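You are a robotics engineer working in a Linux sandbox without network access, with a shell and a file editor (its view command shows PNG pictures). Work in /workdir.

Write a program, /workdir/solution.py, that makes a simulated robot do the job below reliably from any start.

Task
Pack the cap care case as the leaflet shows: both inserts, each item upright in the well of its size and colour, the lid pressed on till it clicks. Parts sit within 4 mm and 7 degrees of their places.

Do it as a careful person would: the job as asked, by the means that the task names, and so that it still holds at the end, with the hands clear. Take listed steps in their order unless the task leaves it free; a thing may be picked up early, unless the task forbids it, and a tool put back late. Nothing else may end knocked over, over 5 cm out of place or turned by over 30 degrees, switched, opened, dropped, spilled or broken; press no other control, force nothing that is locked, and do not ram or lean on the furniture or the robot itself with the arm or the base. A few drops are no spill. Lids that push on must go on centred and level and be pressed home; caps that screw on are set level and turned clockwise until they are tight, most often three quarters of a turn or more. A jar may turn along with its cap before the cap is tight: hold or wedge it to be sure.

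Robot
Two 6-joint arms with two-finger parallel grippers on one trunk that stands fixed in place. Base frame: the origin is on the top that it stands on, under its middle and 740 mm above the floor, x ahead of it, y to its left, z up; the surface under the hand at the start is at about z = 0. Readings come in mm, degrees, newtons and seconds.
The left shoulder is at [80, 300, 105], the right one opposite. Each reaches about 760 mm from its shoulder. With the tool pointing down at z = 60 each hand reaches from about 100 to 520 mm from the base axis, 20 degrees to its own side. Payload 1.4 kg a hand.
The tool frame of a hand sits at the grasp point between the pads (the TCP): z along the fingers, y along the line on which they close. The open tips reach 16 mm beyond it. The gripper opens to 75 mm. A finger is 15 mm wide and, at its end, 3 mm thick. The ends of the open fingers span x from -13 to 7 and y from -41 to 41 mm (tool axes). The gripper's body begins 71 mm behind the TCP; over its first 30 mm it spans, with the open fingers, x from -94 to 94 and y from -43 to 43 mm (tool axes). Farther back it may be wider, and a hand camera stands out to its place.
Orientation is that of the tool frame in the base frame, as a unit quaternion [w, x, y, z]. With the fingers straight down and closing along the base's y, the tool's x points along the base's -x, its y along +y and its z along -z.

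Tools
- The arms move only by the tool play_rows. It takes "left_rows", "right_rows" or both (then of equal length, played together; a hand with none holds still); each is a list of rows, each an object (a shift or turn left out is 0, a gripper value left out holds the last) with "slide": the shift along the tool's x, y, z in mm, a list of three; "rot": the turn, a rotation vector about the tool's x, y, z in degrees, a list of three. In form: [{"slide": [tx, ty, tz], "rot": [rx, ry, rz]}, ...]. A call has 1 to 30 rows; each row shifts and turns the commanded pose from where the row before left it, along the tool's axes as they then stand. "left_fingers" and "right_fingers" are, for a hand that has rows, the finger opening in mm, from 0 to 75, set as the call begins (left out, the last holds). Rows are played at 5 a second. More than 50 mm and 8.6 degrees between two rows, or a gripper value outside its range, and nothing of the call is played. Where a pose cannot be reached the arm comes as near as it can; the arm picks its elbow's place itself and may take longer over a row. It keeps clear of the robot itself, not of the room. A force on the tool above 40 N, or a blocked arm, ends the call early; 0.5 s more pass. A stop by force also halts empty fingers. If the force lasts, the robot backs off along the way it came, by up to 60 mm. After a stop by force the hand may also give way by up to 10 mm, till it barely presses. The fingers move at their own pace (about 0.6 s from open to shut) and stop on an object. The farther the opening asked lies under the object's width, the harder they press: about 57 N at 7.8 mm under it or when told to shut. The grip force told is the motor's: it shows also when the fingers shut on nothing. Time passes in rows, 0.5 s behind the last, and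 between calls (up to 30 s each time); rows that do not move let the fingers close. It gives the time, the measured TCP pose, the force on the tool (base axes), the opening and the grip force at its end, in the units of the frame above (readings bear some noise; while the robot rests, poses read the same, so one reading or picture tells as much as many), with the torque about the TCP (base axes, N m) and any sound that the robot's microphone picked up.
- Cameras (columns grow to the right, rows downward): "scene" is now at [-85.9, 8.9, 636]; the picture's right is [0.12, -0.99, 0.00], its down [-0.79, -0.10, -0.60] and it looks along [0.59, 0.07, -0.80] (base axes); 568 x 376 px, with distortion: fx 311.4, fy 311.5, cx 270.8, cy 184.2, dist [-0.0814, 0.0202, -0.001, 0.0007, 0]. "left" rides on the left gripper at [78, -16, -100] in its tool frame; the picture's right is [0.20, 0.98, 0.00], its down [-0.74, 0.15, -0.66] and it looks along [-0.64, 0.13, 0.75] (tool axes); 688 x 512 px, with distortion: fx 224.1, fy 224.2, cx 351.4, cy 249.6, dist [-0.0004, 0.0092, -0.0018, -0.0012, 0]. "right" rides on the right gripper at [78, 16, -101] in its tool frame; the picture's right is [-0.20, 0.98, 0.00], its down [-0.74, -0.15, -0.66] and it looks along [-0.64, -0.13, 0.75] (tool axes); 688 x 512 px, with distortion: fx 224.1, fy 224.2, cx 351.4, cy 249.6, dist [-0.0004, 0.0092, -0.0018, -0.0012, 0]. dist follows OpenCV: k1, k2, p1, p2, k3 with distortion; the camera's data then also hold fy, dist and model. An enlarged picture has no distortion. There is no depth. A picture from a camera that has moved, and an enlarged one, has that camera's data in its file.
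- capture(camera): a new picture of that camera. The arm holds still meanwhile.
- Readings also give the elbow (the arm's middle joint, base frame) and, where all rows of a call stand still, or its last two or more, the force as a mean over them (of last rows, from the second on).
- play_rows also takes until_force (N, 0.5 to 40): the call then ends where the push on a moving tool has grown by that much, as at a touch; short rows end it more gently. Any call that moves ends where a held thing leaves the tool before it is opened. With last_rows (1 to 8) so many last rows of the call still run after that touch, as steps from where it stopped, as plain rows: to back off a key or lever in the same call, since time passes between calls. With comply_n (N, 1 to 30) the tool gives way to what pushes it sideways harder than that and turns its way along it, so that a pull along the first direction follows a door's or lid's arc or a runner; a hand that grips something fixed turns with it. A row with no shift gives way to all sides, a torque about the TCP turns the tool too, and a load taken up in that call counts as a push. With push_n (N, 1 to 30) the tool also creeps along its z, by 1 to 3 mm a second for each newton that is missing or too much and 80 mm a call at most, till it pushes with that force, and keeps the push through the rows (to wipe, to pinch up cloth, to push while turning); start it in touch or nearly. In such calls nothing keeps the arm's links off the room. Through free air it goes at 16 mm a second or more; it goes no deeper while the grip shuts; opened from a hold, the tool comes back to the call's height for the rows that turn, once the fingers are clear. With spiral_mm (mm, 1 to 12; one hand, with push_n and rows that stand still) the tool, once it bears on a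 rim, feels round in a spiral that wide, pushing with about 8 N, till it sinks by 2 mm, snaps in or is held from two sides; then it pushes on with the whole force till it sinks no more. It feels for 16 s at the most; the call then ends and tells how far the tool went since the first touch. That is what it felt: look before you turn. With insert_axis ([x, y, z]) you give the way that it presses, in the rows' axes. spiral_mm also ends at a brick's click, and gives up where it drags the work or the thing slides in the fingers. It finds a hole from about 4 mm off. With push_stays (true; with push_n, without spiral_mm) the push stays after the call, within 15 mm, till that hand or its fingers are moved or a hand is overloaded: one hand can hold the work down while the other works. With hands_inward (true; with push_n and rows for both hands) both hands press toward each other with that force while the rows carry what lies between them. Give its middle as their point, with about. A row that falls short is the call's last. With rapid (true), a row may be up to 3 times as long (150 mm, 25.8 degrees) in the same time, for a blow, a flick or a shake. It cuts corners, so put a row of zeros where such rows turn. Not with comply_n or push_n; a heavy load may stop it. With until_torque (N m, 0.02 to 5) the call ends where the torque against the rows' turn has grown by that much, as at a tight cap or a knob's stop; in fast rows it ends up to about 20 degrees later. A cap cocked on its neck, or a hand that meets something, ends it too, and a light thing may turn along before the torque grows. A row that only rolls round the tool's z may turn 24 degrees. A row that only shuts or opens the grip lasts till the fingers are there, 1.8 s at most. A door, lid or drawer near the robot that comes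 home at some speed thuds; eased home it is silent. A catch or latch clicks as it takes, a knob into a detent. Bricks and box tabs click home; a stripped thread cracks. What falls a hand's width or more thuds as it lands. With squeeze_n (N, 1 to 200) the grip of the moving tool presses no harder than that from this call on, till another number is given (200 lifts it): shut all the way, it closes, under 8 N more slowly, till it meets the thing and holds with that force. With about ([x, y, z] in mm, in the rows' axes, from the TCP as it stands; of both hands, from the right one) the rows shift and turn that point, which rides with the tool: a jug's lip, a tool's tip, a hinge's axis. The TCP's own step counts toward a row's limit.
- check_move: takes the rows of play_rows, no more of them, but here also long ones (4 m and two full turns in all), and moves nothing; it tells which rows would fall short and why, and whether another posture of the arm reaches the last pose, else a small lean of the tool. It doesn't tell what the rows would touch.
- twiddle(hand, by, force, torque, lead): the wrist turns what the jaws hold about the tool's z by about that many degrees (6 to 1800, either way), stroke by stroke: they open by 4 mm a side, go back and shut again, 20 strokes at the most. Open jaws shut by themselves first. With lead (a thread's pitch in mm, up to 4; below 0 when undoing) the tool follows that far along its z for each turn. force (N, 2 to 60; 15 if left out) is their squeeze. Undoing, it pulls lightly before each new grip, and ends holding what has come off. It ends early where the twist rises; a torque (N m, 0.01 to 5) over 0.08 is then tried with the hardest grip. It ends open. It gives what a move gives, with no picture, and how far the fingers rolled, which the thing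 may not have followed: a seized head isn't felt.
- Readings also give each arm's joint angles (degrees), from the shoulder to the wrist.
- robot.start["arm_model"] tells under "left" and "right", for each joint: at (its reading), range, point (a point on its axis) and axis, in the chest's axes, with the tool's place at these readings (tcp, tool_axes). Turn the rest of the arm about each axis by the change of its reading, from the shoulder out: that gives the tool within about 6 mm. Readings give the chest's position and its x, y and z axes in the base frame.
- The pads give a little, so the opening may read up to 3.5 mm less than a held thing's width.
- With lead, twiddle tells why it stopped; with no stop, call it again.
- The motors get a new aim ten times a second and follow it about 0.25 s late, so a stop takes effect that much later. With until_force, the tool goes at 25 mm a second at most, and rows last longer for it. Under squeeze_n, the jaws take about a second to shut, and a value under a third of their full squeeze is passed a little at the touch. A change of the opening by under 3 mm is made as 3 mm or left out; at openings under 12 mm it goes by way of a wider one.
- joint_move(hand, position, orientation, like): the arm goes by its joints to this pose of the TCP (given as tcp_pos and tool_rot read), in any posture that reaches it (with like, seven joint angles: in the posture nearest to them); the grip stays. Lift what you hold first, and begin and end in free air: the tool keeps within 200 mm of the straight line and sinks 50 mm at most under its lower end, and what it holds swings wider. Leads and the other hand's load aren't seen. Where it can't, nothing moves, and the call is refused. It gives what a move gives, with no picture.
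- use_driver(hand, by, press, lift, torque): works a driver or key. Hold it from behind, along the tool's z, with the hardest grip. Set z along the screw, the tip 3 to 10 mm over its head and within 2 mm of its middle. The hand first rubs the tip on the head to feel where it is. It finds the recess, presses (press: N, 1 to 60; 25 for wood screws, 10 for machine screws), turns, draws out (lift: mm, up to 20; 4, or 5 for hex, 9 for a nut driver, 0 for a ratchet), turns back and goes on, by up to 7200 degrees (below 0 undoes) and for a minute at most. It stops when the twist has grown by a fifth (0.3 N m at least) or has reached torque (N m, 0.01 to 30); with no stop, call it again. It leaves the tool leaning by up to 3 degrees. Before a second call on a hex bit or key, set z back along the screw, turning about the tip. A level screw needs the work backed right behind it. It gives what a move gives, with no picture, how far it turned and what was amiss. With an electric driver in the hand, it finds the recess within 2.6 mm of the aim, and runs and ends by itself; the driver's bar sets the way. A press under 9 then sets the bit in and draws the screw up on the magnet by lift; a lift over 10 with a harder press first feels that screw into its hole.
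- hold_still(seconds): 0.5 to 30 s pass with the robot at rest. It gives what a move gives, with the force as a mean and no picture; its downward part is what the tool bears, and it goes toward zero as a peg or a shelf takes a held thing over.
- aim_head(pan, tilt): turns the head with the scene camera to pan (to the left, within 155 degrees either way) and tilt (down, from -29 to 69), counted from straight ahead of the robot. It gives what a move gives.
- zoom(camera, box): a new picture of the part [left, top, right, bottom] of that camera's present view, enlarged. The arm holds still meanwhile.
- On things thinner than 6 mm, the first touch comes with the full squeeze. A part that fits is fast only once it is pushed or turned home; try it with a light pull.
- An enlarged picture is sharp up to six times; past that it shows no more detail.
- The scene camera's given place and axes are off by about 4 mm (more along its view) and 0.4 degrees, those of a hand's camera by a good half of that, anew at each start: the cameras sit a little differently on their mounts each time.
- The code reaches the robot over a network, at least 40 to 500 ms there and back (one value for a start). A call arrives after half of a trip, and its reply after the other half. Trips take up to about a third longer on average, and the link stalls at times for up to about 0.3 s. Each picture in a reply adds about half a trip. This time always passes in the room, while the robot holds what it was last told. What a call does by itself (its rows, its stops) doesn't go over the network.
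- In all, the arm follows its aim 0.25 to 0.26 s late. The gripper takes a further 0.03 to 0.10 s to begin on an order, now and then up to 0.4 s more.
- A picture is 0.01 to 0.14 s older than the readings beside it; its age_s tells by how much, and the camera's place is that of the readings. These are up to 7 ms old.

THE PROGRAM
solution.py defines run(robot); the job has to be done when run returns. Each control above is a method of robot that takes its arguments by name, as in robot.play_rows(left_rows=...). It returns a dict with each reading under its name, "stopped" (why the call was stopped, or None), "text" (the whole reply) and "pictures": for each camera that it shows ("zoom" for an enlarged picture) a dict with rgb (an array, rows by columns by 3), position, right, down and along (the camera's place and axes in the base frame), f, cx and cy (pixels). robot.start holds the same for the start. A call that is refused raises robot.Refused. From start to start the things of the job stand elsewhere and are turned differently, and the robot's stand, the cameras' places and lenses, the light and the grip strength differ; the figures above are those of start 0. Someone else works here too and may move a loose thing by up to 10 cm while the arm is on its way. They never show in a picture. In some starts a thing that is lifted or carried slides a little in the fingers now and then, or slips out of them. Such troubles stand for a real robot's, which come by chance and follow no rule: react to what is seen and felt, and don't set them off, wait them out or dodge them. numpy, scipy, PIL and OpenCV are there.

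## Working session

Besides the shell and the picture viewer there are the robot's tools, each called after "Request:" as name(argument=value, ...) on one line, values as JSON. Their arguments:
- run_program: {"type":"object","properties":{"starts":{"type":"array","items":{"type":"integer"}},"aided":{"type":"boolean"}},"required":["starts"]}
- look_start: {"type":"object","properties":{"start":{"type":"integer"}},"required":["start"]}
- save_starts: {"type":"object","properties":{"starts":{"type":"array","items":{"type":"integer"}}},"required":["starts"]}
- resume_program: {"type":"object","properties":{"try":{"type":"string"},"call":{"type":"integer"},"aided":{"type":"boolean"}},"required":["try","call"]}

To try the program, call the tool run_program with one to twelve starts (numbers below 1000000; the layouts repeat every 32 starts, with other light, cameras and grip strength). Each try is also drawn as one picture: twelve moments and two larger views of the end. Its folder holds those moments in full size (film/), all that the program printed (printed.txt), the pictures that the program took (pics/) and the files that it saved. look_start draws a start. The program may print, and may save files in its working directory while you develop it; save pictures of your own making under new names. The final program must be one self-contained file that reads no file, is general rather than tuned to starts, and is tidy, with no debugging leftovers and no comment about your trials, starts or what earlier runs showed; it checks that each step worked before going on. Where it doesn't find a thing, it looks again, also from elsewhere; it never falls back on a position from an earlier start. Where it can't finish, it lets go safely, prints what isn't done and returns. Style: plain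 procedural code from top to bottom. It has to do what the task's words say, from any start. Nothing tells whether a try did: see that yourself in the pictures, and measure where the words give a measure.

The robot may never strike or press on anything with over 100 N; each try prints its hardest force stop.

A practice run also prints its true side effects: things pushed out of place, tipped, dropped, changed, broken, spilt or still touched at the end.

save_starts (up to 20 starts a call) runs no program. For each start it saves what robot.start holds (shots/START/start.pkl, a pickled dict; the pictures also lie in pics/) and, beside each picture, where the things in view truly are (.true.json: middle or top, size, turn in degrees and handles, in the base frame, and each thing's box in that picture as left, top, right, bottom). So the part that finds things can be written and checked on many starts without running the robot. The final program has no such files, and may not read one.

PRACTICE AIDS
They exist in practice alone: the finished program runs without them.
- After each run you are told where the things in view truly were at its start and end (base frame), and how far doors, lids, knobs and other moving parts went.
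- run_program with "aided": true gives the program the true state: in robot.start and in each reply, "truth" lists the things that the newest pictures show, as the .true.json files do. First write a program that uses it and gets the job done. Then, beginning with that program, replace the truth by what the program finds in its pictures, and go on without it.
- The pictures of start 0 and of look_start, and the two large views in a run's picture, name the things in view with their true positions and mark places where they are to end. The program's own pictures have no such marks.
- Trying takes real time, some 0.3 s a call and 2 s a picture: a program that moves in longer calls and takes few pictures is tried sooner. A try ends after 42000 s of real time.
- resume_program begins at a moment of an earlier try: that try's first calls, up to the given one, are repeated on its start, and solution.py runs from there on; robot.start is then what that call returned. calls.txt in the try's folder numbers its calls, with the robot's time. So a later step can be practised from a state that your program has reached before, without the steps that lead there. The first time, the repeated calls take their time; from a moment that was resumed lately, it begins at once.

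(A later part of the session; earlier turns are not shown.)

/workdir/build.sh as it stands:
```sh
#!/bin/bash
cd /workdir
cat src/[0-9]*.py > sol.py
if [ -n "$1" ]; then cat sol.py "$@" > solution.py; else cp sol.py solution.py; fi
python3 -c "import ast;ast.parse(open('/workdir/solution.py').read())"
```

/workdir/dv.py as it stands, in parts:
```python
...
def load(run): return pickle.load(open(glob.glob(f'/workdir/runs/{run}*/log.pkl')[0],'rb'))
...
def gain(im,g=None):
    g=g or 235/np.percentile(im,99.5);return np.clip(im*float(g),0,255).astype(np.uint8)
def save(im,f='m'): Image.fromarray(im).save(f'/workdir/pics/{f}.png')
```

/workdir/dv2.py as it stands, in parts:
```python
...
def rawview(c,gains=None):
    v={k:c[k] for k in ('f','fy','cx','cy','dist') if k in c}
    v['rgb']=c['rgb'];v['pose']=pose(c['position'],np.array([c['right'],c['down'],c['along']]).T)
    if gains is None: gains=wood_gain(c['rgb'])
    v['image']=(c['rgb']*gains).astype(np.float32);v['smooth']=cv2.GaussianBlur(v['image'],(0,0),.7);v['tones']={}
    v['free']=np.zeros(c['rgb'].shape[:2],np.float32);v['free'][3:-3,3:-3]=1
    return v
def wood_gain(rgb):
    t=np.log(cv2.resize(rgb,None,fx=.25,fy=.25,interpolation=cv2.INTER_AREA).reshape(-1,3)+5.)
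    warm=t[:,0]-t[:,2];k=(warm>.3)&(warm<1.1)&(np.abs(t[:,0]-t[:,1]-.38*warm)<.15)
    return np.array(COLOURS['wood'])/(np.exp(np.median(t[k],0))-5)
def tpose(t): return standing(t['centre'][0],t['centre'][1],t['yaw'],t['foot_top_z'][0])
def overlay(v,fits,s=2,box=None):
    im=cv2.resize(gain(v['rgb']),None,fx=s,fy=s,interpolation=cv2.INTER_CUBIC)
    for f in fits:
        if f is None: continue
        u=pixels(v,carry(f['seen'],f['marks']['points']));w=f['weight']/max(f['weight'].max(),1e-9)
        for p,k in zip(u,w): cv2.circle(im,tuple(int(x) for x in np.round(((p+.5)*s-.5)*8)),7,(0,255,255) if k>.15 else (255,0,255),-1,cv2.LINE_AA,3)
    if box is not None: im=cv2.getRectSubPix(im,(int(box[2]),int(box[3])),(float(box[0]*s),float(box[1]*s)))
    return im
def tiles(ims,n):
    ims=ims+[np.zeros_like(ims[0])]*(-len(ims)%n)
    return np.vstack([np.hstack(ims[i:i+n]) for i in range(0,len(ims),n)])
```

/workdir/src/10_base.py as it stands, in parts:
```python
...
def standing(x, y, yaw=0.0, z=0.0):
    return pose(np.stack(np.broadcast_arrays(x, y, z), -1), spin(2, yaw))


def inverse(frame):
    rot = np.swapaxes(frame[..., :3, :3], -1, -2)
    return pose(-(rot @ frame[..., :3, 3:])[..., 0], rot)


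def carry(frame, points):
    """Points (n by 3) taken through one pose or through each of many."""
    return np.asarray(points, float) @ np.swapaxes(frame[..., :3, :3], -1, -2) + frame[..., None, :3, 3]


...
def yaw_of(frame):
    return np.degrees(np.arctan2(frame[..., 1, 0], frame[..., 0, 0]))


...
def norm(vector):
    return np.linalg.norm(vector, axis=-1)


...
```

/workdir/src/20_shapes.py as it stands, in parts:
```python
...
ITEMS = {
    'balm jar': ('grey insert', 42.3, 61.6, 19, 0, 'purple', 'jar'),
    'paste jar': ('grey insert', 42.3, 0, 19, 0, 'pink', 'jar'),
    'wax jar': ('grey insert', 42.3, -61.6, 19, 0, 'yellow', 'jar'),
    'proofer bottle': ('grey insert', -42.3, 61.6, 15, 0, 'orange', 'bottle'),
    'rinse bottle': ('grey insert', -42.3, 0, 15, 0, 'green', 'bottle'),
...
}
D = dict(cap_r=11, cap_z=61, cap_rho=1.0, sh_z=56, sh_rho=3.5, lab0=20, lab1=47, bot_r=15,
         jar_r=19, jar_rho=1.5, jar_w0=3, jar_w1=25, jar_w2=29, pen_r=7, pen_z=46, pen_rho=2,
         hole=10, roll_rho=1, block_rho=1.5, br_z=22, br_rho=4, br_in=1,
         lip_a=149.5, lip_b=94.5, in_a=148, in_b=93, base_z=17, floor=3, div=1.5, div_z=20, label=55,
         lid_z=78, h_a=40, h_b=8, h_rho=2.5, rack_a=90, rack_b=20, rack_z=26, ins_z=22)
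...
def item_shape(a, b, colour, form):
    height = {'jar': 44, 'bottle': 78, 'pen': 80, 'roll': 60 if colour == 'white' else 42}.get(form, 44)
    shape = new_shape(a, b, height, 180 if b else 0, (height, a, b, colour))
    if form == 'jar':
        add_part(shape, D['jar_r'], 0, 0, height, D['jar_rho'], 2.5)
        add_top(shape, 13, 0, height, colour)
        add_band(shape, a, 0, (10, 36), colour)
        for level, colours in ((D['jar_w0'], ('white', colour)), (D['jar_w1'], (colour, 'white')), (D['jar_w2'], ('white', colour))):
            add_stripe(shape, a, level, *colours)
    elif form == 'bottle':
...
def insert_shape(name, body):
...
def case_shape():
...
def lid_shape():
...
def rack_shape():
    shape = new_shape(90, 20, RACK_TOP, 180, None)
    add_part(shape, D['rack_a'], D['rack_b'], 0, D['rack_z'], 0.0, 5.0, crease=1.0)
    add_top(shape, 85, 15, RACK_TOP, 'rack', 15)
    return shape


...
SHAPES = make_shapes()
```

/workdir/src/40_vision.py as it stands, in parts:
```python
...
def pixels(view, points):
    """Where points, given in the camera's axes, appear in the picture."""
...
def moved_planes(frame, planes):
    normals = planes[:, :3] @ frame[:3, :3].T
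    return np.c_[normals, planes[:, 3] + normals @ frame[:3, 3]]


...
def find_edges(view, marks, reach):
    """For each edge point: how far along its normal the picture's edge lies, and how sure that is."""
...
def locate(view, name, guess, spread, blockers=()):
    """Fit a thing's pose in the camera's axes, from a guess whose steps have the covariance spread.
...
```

View /workdir/pics/m.png

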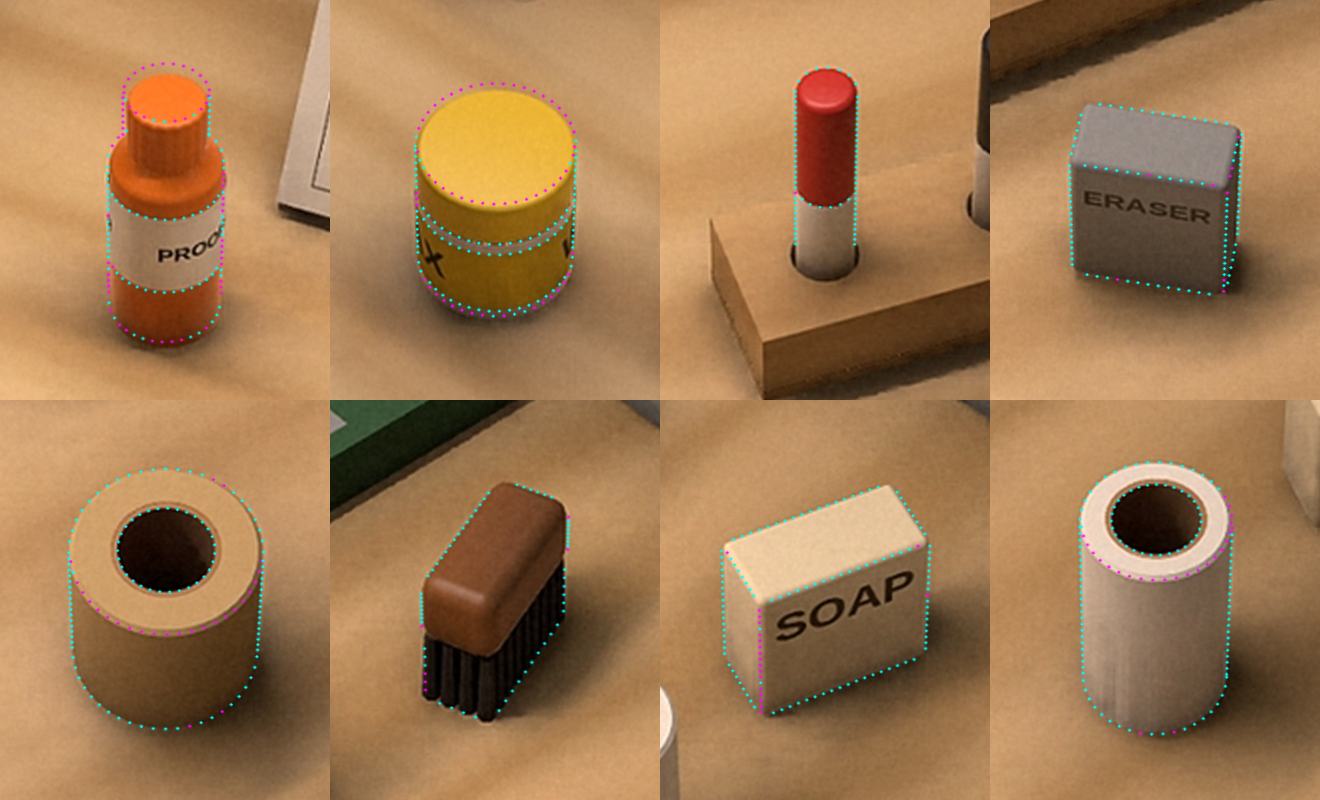

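View /workdir/pics/m2.png

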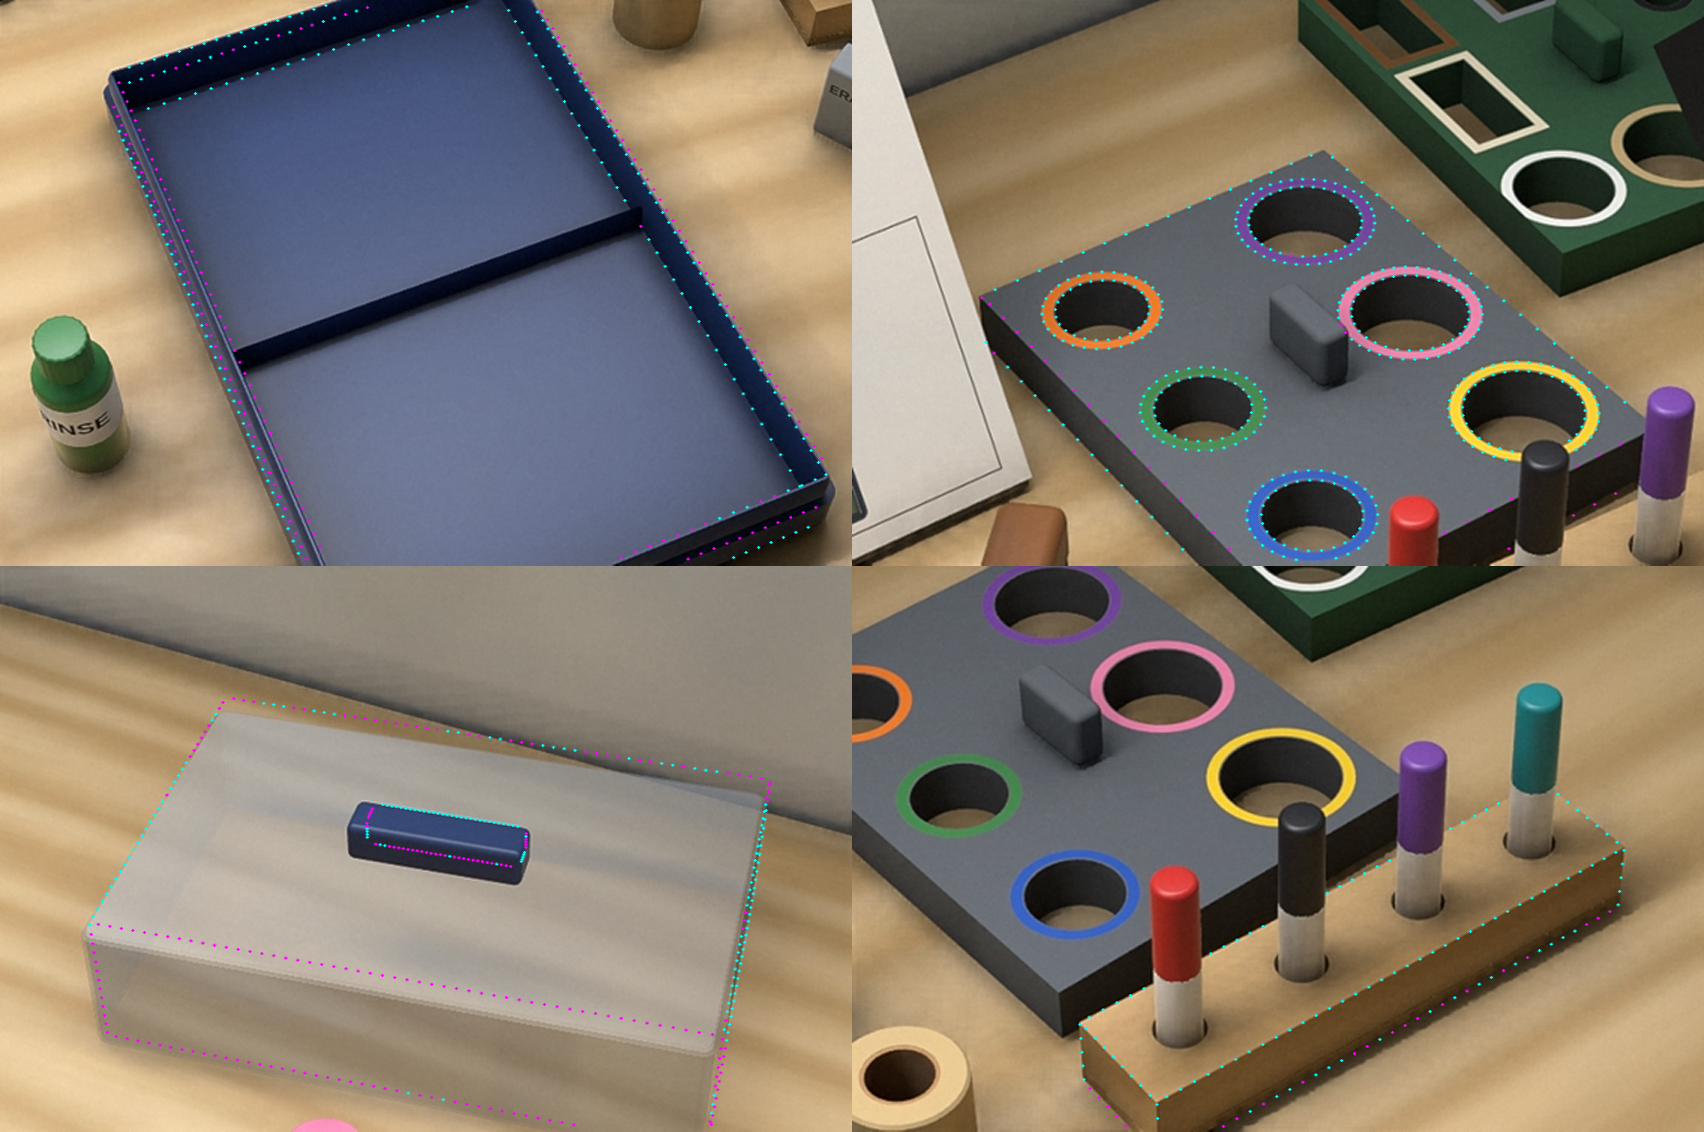

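View /workdir/start0/pics/000_scene.png

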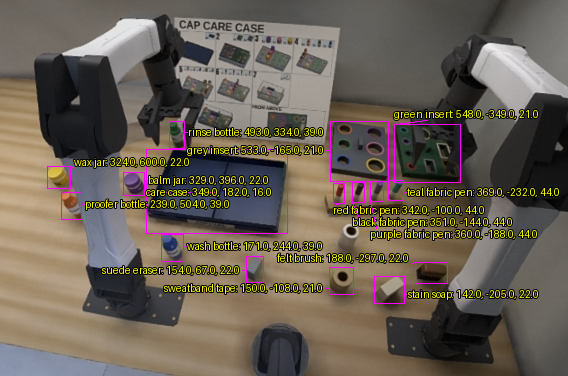

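```bash
cd /workdir && rm -f g1.pkl a1.pkl && cat > g2.py <<'EOF'
from dv2 import *
def build(n):
    if n in ITEMS: s=item_shape(*ITEMS[n][3:])
    elif n=='care case': s=case_shape()
    elif n=='case lid': s=lid_shape(); s['clear']=1
    elif n=='pen rack': s=rack_shape()
    else: s=insert_shape(n,'slate' if 'grey' in n else 'felt')
    s['edges'],s['spots']=np.vstack(s['edges']),np.vstack(s['spots']);SHAPES[n]=s
def world_blockers(T,v,skip):
    return [moved_planes(inverse(v['pose'])@P,pl) for n,P in T.items() if n!=skip and n!='case lid' for pl in SHAPES[n]['solids']]
def gather(names):
    OBS=[]
    for s in ['010_start31','010_start4','010_start13']:
        L=dict(load(s));T={n:tpose(t) for n,t in L['truth'].items()}
        a,b=T['red fabric pen'],T['teal fabric pen'];T['pen rack']=standing(*(a+b)[:2,3]/2,yaw_of(a))
        g=wood_gain(L['start']['pictures']['scene']['rgb'])
        for n in names:
            v=rawview(L['z '+(n if n!='pen rack' else 'black fabric pen')]['pictures']['zoom'],g)
            f=locate(v,n,inverse(v['pose'])@T[n],np.diag([6,6,.5,.1,.1,1.])**2)
            if f is None: continue
            Tn={k:v['pose']@f['seen']@inverse(T[n])@P for k,P in T.items()}
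            bl=[b for k,P in Tn.items() if k!=n and k!='case lid' and norm(P[:2,3]-Tn[n][:2,3])<260 for b in [moved_planes(inverse(v['pose'])@P,pl) for pl in SHAPES[k]['solids']]]
            OBS.append([s,n,v,f,bl])
    return OBS
def score(OBS,keep=False,sp=.25):
    for n in {o[1] for o in OBS}: build(n)
    t=0
    for o in OBS:
        f=locate(o[2],o[1],o[3]['seen'],np.diag([sp,sp,.02,.02,.02,.1])**2,o[4])
        w=f['marks']['weight'];sure=find_edges(o[2],f['marks'],2.)[1]
        t+=np.average(sure*(np.exp(-.5*(f['miss']/.5)**2)+np.exp(-.5*(f['miss']/1.3)**2))/2,weights=w)
        if keep:o[3]=f
    return t/len(OBS)
def descend(OBS,keys,steps=(1.5,.7,.3)):
    for st in steps:
        for rep in range(2):
            best=score(OBS,True);best=score(OBS,True)
            for k in keys:
                for d in (st,-st):
                    moved=False
                    while True:
                        D[k]+=d;s=score(OBS) if D[k]>=0 else 0
                        if s>best+1e-4: best=s;moved=True
                        else: D[k]-=d;break
                    if moved:break
        print(st,round(best,3),{k:round(D[k],1) for k in keys},flush=True)
if __name__=='__main__':
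    D.update(cap_r=10,cap_z=62,bot_r=14.5,lab0=22,lab1=49,sh_z=58,jar_w0=5,jar_w1=27,jar_w2=31)
    for names,keys in [(['proofer bottle','rinse bottle','wash bottle'],['cap_r','cap_z','cap_rho','sh_z','sh_rho','lab0','lab1','bot_r']),
                       (['wax jar','paste jar','balm jar'],['jar_r','jar_rho','jar_w0','jar_w1','jar_w2'])]:
        for n in names: build(n)
        O=gather(names);descend(O,keys);score(O,True)
        ims=[overlay(v,[f],3,(*pixels(v,carry(f['seen'],[[0,0,SHAPES[n]['height']/2]]))[0],300,460)) for s,n,v,f,b in O][:5]
        save(tiles(ims,5),'m' if 'bottle' in names[0] else 'm2')
EOF
time python3 g2.py && python3 -c "
from PIL import Image;import numpy as np
a=np.array(Image.open('/workdir/pics/m.png'));b=np.array(Image.open('/workdir/pics/m2.png'));Image.fromarray(np.vstack([a,b])).save('/workdir/pics/m.png')"
```

```text
1.5 0.624 {'cap_r': 10.0, 'cap_z': 63.5, 'cap_rho': 2.5, 'sh_z': 58.0, 'sh_rho': 3.5, 'lab0': 23.5, 'lab1': 49.0, 'bot_r': 14.5}
0.7 0.729 {'cap_r': 10.7, 'cap_z': 65.6, 'cap_rho': 6.0, 'sh_z': 56.6, 'sh_rho': 3.5, 'lab0': 22.8, 'lab1': 49.0, 'bot_r': 15.2}
0.3 0.744 {'cap_r': 10.4, 'cap_z': 66.2, 'cap_rho': 6.0, 'sh_z': 56.6, 'sh_rho': 3.8, 'lab0': 22.8, 'lab1': 49.0, 'bot_r': 15.2}
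1.5 0.785 {'jar_r': 19.0, 'jar_rho': 3.0, 'jar_w0': 5.0, 'jar_w1': 27.0, 'jar_w2': 31.0}
0.7 0.784 {'jar_r': 19.0, 'jar_rho': 3.0, 'jar_w0': 5.0, 'jar_w1': 27.0, 'jar_w2': 31.0}
0.3 0.809 {'jar_r': 19.3, 'jar_rho': 3.0, 'jar_w0': 5.3, 'jar_w1': 27.0, 'jar_w2': 30.7}
real	0m16.044s
user	0m15.949s
sys	0m0.272s
```

```bash
cd /workdir && python3 - <<'EOF'
import re
s=open('src/20_shapes.py').read()
s=s.replace("height = {'jar': 44, 'bottle': 78,","height = {'jar': D['jar_h'], 'bottle': D['bot_h'],")
s=s.replace("D = dict(cap_r=11,","D = dict(jar_h=44, bot_h=78, cap_r=11,")
open('src/20_shapes.py','w').write(s)
s=open('g2.py').read()
s=s.replace("D.update(cap_r=10,cap_z=62,bot_r=14.5,lab0=22,lab1=49,sh_z=58,jar_w0=5,jar_w1=27,jar_w2=31)","D.update(cap_r=10,cap_z=60,bot_r=15,lab0=22,lab1=48,sh_z=56,bot_h=75,jar_h=43,jar_w0=5,jar_w1=27,jar_w2=31)")
s=s.replace("['cap_r','cap_z'","['bot_h','cap_r','cap_z'").replace("['jar_r','jar_rho'","['jar_h','jar_r','jar_rho'")
open('g2.py','w').write(s)
EOF
./build.sh; python3 g2.py && python3 -c "
from PIL import Image;import numpy as np
a=np.array(Image.open('/workdir/pics/m.png'));b=np.array(Image.open('/workdir/pics/m2.png'));Image.fromarray(np.vstack([a,b])).save('/workdir/pics/m.png')"
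```

```text
1.5 0.708 {'bot_h': 76.5, 'cap_r': 10.0, 'cap_z': 63.0, 'cap_rho': 1.0, 'sh_z': 56.0, 'sh_rho': 5.0, 'lab0': 22.0, 'lab1': 48.0, 'bot_r': 15.0}
0.7 0.711 {'bot_h': 76.5, 'cap_r': 10.0, 'cap_z': 64.4, 'cap_rho': 1.7, 'sh_z': 56.0, 'sh_rho': 5.0, 'lab0': 22.0, 'lab1': 48.0, 'bot_r': 15.0}
0.3 0.723 {'bot_h': 76.5, 'cap_r': 10.3, 'cap_z': 64.4, 'cap_rho': 2.3, 'sh_z': 56.6, 'sh_rho': 5.0, 'lab0': 22.0, 'lab1': 48.0, 'bot_r': 15.0}
1.5 0.773 {'jar_h': 44.5, 'jar_r': 19.0, 'jar_rho': 3.0, 'jar_w0': 5.0, 'jar_w1': 27.0, 'jar_w2': 31.0}
0.7 0.789 {'jar_h': 43.8, 'jar_r': 19.0, 'jar_rho': 2.3, 'jar_w0': 5.0, 'jar_w1': 27.0, 'jar_w2': 30.3}
0.3 0.805 {'jar_h': 43.5, 'jar_r': 19.3, 'jar_rho': 2.6, 'jar_w0': 4.7, 'jar_w1': 26.7, 'jar_w2': 30.3}
```

View /workdir/pics/m.png

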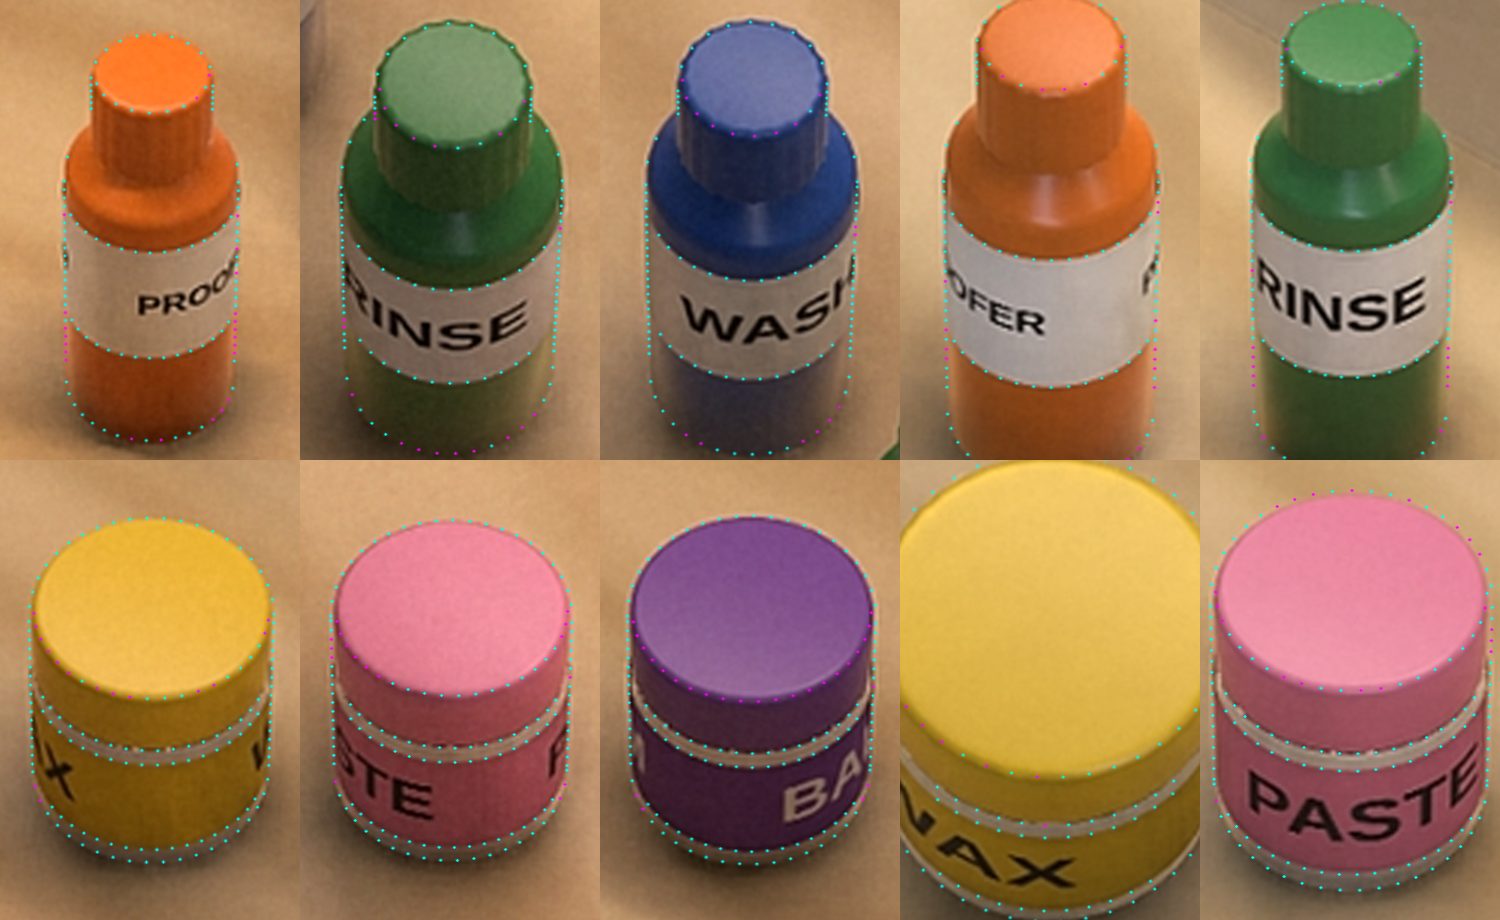

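```bash
cd /workdir && python3 - <<'EOF'
from dv2 import *
L=load('009')
for t,r in L:
    p=r.get('pictures',{})
    print(t,[(k,c['rgb'].shape,round(c['f'])) for k,c in p.items()])
EOF
cat e4.py
```

```text
start [('scene', (376, 568, 3), 287), ('right', (512, 688, 3), 224), ('left', (512, 688, 3), 224)]
z care case [('zoom', (377, 568, 3), 1092)]
z grey insert [('zoom', (377, 568, 3), 1715)]
z wash bottle [('zoom', (377, 568, 3), 1715)]
z rinse bottle [('zoom', (377, 568, 3), 1715)]
z proofer bottle [('zoom', (377, 568, 3), 1715)]
z wax jar [('zoom', (377, 568, 3), 1715)]
z paste jar [('zoom', (377, 568, 3), 1715)]
z balm jar [('zoom', (377, 568, 3), 1715)]
z green insert [('zoom', (377, 568, 3), 1715)]
z black fabric pen [('zoom', (377, 568, 3), 1715)]
z suede eraser [('zoom', (377, 568, 3), 1715)]
z sweatband tape [('zoom', (377, 568, 3), 1715)]
z felt brush [('zoom', (377, 568, 3), 1715)]
z stain soap [('zoom', (377, 568, 3), 1715)]
z lint refill [('zoom', (377, 568, 3), 1715)]
z case lid [('zoom', (377, 568, 3), 1092)]
case0 [('zoom', (377, 568, 3), 1715)]
case1 [('zoom', (377, 568, 3), 1715)]
case2 [('zoom', (377, 568, 3), 1715)]
case3 [('zoom', (377, 568, 3), 1715)]
case4 [('zoom', (377, 568, 3), 1715)]
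truth []
gp0 []
g0 [('zoom', (377, 568, 3), 990)]
gp1 []
g1 [('zoom', (377, 568, 3), 990)]
gp2 []
g2 [('zoom', (377, 568, 3), 990)]
gp3 []
g3 [('zoom', (377, 568, 3), 990)]
hp0 []
h0 [('left', (512, 688, 3), 224)]
hp1 []
h1 [('left', (512, 688, 3), 224)]
hp2 []
h2 [('left', (512, 688, 3), 224)]
hp3 []
h3 [('left', (512, 688, 3), 224)]
hz [('zoom', (510, 688, 3), 695)]
def shot(robot,c0,P,f,tag):
    d=np.array(P,float)-[-80,0,630]
    pan=np.degrees(np.arctan2(d[1],d[0]));tilt=min(68,np.degrees(np.arctan2(-d[2],np.hypot(d[0],d[1]))))
    r=robot.aim_head(pan=float(pan),tilt=float(tilt))
    w,h=284/f*c0['f'],188/f*c0['f']
    r=robot.zoom(camera='scene',box=[c0['cx']-w,c0['cy']-h,c0['cx']+w,c0['cy']+h]);rec(tag,r)
    for t in r['truth']: TT[t['name']]=t
TT={}
def run(robot):
    s=rec('start',robot.start);c=s['pictures']['scene']
    for t in s['truth']: TT[t['name']]=t
    for h in SIDE:
        q=six(s[h+'_joint angles'])
        jq(robot,h,np.array([q[0],-10,72,80,90,q[5]]));r=jq(robot,h,np.array([0,-35,72,55,90,0.]))
    for pan in (100,70,-70,-100):
        robot.aim_head(pan=pan,tilt=50);r=robot.capture(camera='scene')
        for t in r['truth']: TT[t['name']]=t
    print([t for n,t in TT.items() if n not in [t['name'] for t in s['truth']]])
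    for n in list(TT):
        if 'fabric' in n and 'black' not in n: continue
        shot(robot,c,TT[n]['centre'],1100 if 'case' in n or 'lid' in n else 1720,'z '+n)
    for i,(dx,dy) in enumerate([(-1,-1),(-1,1),(1,1),(1,-1),(0,-1)]):
        shot(robot,c,np.array(TT['care case']['centre'])+rz(-99)@[dx*90,dy*50,0],1720,f'case{i}')
    rec('truth',TT)
    # gripper side views
    for i,(yaw,tilt,lean) in enumerate([(-90,30,-30),(-90,10,0),(0,40,0),(-45,20,0)]):
        p=np.array([260.,60,150]);R=tool(yaw,tilt,lean)
        if not ok(ik('left',p,R)): print('no',i,ik('left',p,R));continue
        if i==0: jq(robot,'left',np.array([30,-10,72,80,90,0]))
        jm(robot,'left',p,R,f'gp{i}');shot(robot,c,p+R@[0,0,-60],1000,f'g{i}')
    for i,(p,yaw,tilt) in enumerate([((400,200,190),20,25),((400,330,180),-10,20),((250,0,150),-45,10),((330,-50,160),-80,20)]):
        R=tool(yaw,tilt)
        if not ok(ik('left',p,R)): print('no',i);continue
        jm(robot,'left',np.array(p,float),R,f'hp{i}');rec(f'h{i}',robot.capture(camera='left'))
    rec('hz',robot.zoom(camera='left',box=[230,110,450,275]))
    print({k:v for k,v in LOG[-1][1]['pictures']['zoom'].items() if k!='rgb'},LOG[-1][1]['pictures']['zoom']['rgb'].shape)
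    dump()
```

```bash
cd /workdir && python3 - <<'EOF'
from dv2 import *
L=dict(load('009'))
ims=[cv2.resize(np.clip((L[k]['pictures']['zoom']['rgb']/255.)**.6*290,0,255).astype(np.uint8),None,fx=1.4,fy=1.4,interpolation=cv2.INTER_CUBIC) for k in ['case0','case1','case2','z case lid']]
save(tiles(ims,2))
ims=[gain(L[k]['pictures']['left']['rgb']) for k in ['h0','h1','h2','h3']]
save(tiles(ims,2),'m2')
EOF
```

```text
(no output)
```

View /workdir/pics/m.png

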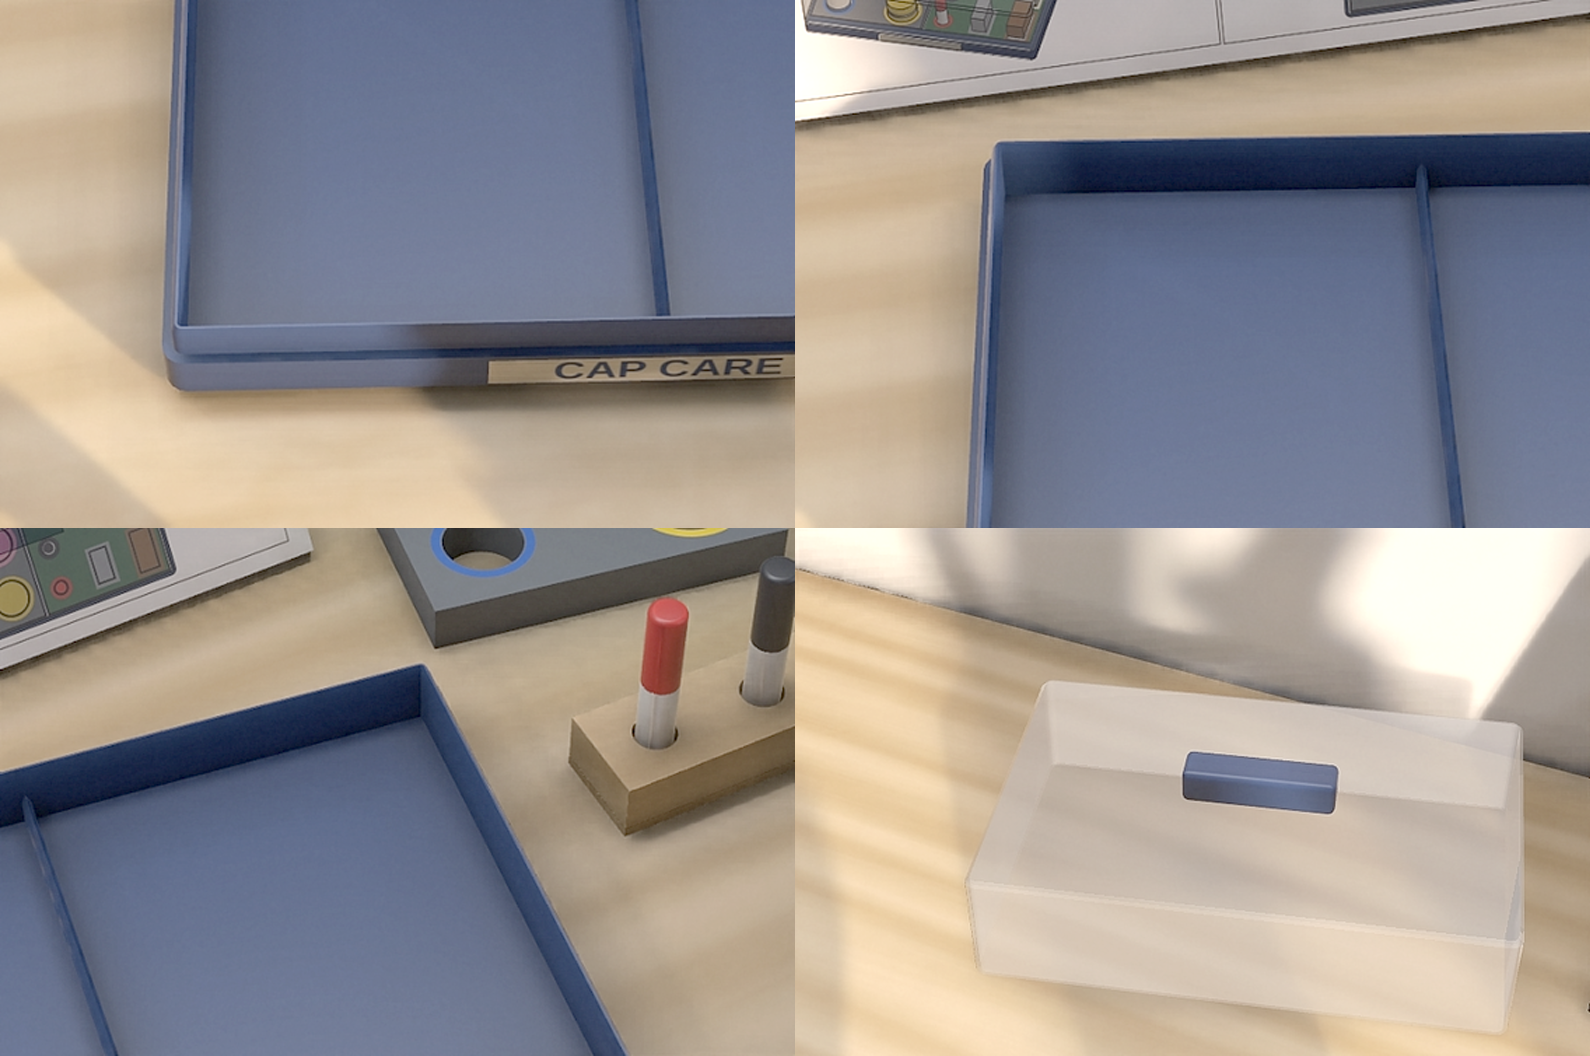

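View /workdir/pics/m2.png

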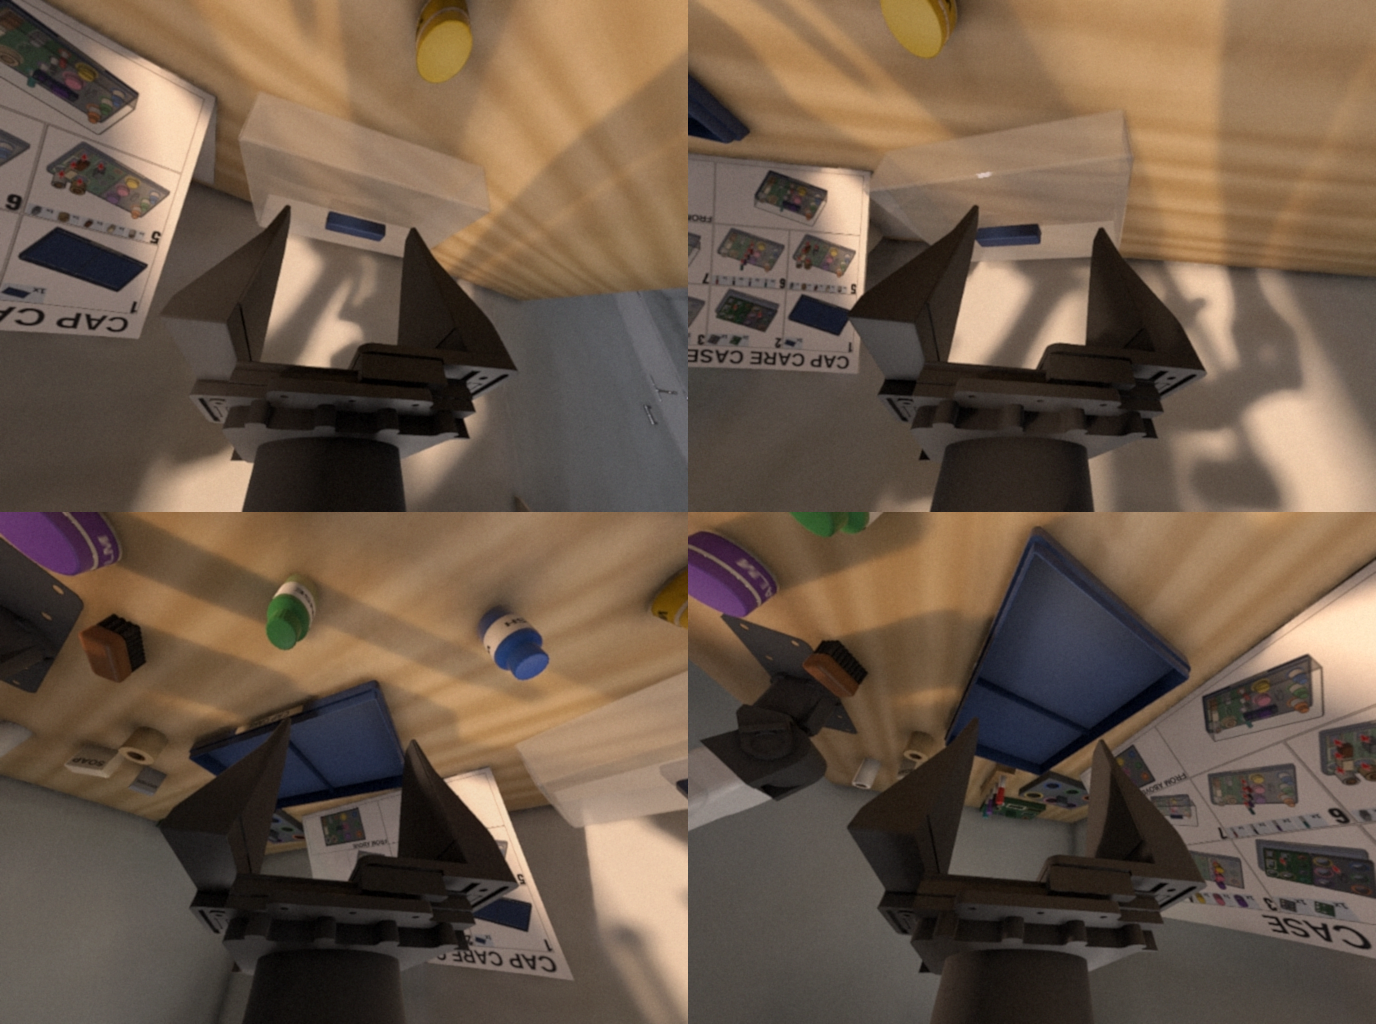

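```bash
cd /workdir && cat > g3.py <<'EOF'
from g2 import *
def gather9(name,keys):
    L=dict(load('009'));T={n:tpose(t) for n,t in L['truth'].items()};O=[]
    g=wood_gain(L['start']['pictures']['scene']['rgb'])
    for k in keys:
        v=rawview(L[k]['pictures']['zoom'],g)
        f=locate(v,name,inverse(v['pose'])@T[name],np.diag([6,6,.5,.1,.1,1.])**2)
        O.append(['009',name,v,f,[]])
    return O
D.update(lid_z=72,h_a=45,h_b=8)
build('case lid')
O=gather(['case lid'])+gather9('case lid',['z case lid'])
descend(O,['lid_z','h_a','h_b','h_rho'],(2,1,.4));score(O,True)
save(tiles([overlay(v,[f],1.4) for s,n,v,f,b in O],2))
D.update(lip_a=150,lip_b=95,in_a=149,in_b=94,base_z=18,floor=2)
build('care case')
O=gather(['care case'])+gather9('care case',['z care case','case0','case1','case2','case3'])
descend(O,['lip_a','lip_b','in_a','in_b','base_z','floor'],(1,.5,.25));score(O,True)
save(tiles([overlay(v,[f],1.4) for s,n,v,f,b in O][2:6],2),'m2')
O=gather(['grey insert','green insert']);descend(O,['ins_z'])
O=gather(['pen rack']);descend(O,['rack_a','rack_b','rack_z'])
O=gather(['felt brush']);descend(O,['br_z','br_rho','br_in'])
O=gather(['stain soap','suede eraser']);descend(O,['block_rho'])
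O=gather(['lint refill','sweatband tape']);descend(O,['hole','roll_rho'])
O=gather(['red fabric pen','black fabric pen','teal fabric pen']);descend(O,['pen_r','pen_z','pen_rho'])
EOF
time python3 g3.py
```

```text
2 0.527 {'lid_z': 70, 'h_a': 45, 'h_b': 10, 'h_rho': 2.5}
1 0.573 {'lid_z': 70, 'h_a': 45, 'h_b': 10, 'h_rho': 3.5}
0.4 0.585 {'lid_z': 69.6, 'h_a': 45.4, 'h_b': 10.0, 'h_rho': 3.5}Traceback (most recent call last):
  File "/workdir/g3.py", line 18, in <module>
    descend(O,['lip_a','lip_b','in_a','in_b','base_z','floor'],(1,.5,.25));score(O,True)
    ~~~~~~~^^^^^^^^^^^^^^^^^^^^^^^^^^^^^^^^^^^^^^^^^^^^^^^^^^^^^^^^^^^^^^^
  File "/workdir/g2.py", line 42, in descend
    D[k]+=d;s=score(OBS) if D[k]>=0 else 0
              ~~~~~^^^^^
  File "/workdir/g2.py", line 29, in score
    f=locate(o[2],o[1],o[3]['seen'],np.diag([sp,sp,.02,.02,.02,.1])**2,o[4])
  File "/workdir/sol.py", line 488, in locate
    marks = features(view, shape, seen, blockers)
  File "/workdir/sol.py", line 406, in features
    free = (probe(view['free'], pixels(view, points)) > 0.99) & (points[:, 2] > 20)
            ~~~~~^^^^^^^^^^^^^^^^^^^^^^^^^^^^^^^^^^^^
  File "/workdir/sol.py", line 345, in probe
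    flat = places.reshape(-1, places.shape[-2], 2).astype(np.float32)
           ~~~~~~~~~~~~~~^^^^^^^^^^^^^^^^^^^^^^^^^
ValueError: cannot reshape array of size 0 into shape (0,2)

real	0m4.420s
user	0m4.426s
sys	0m0.212s
```

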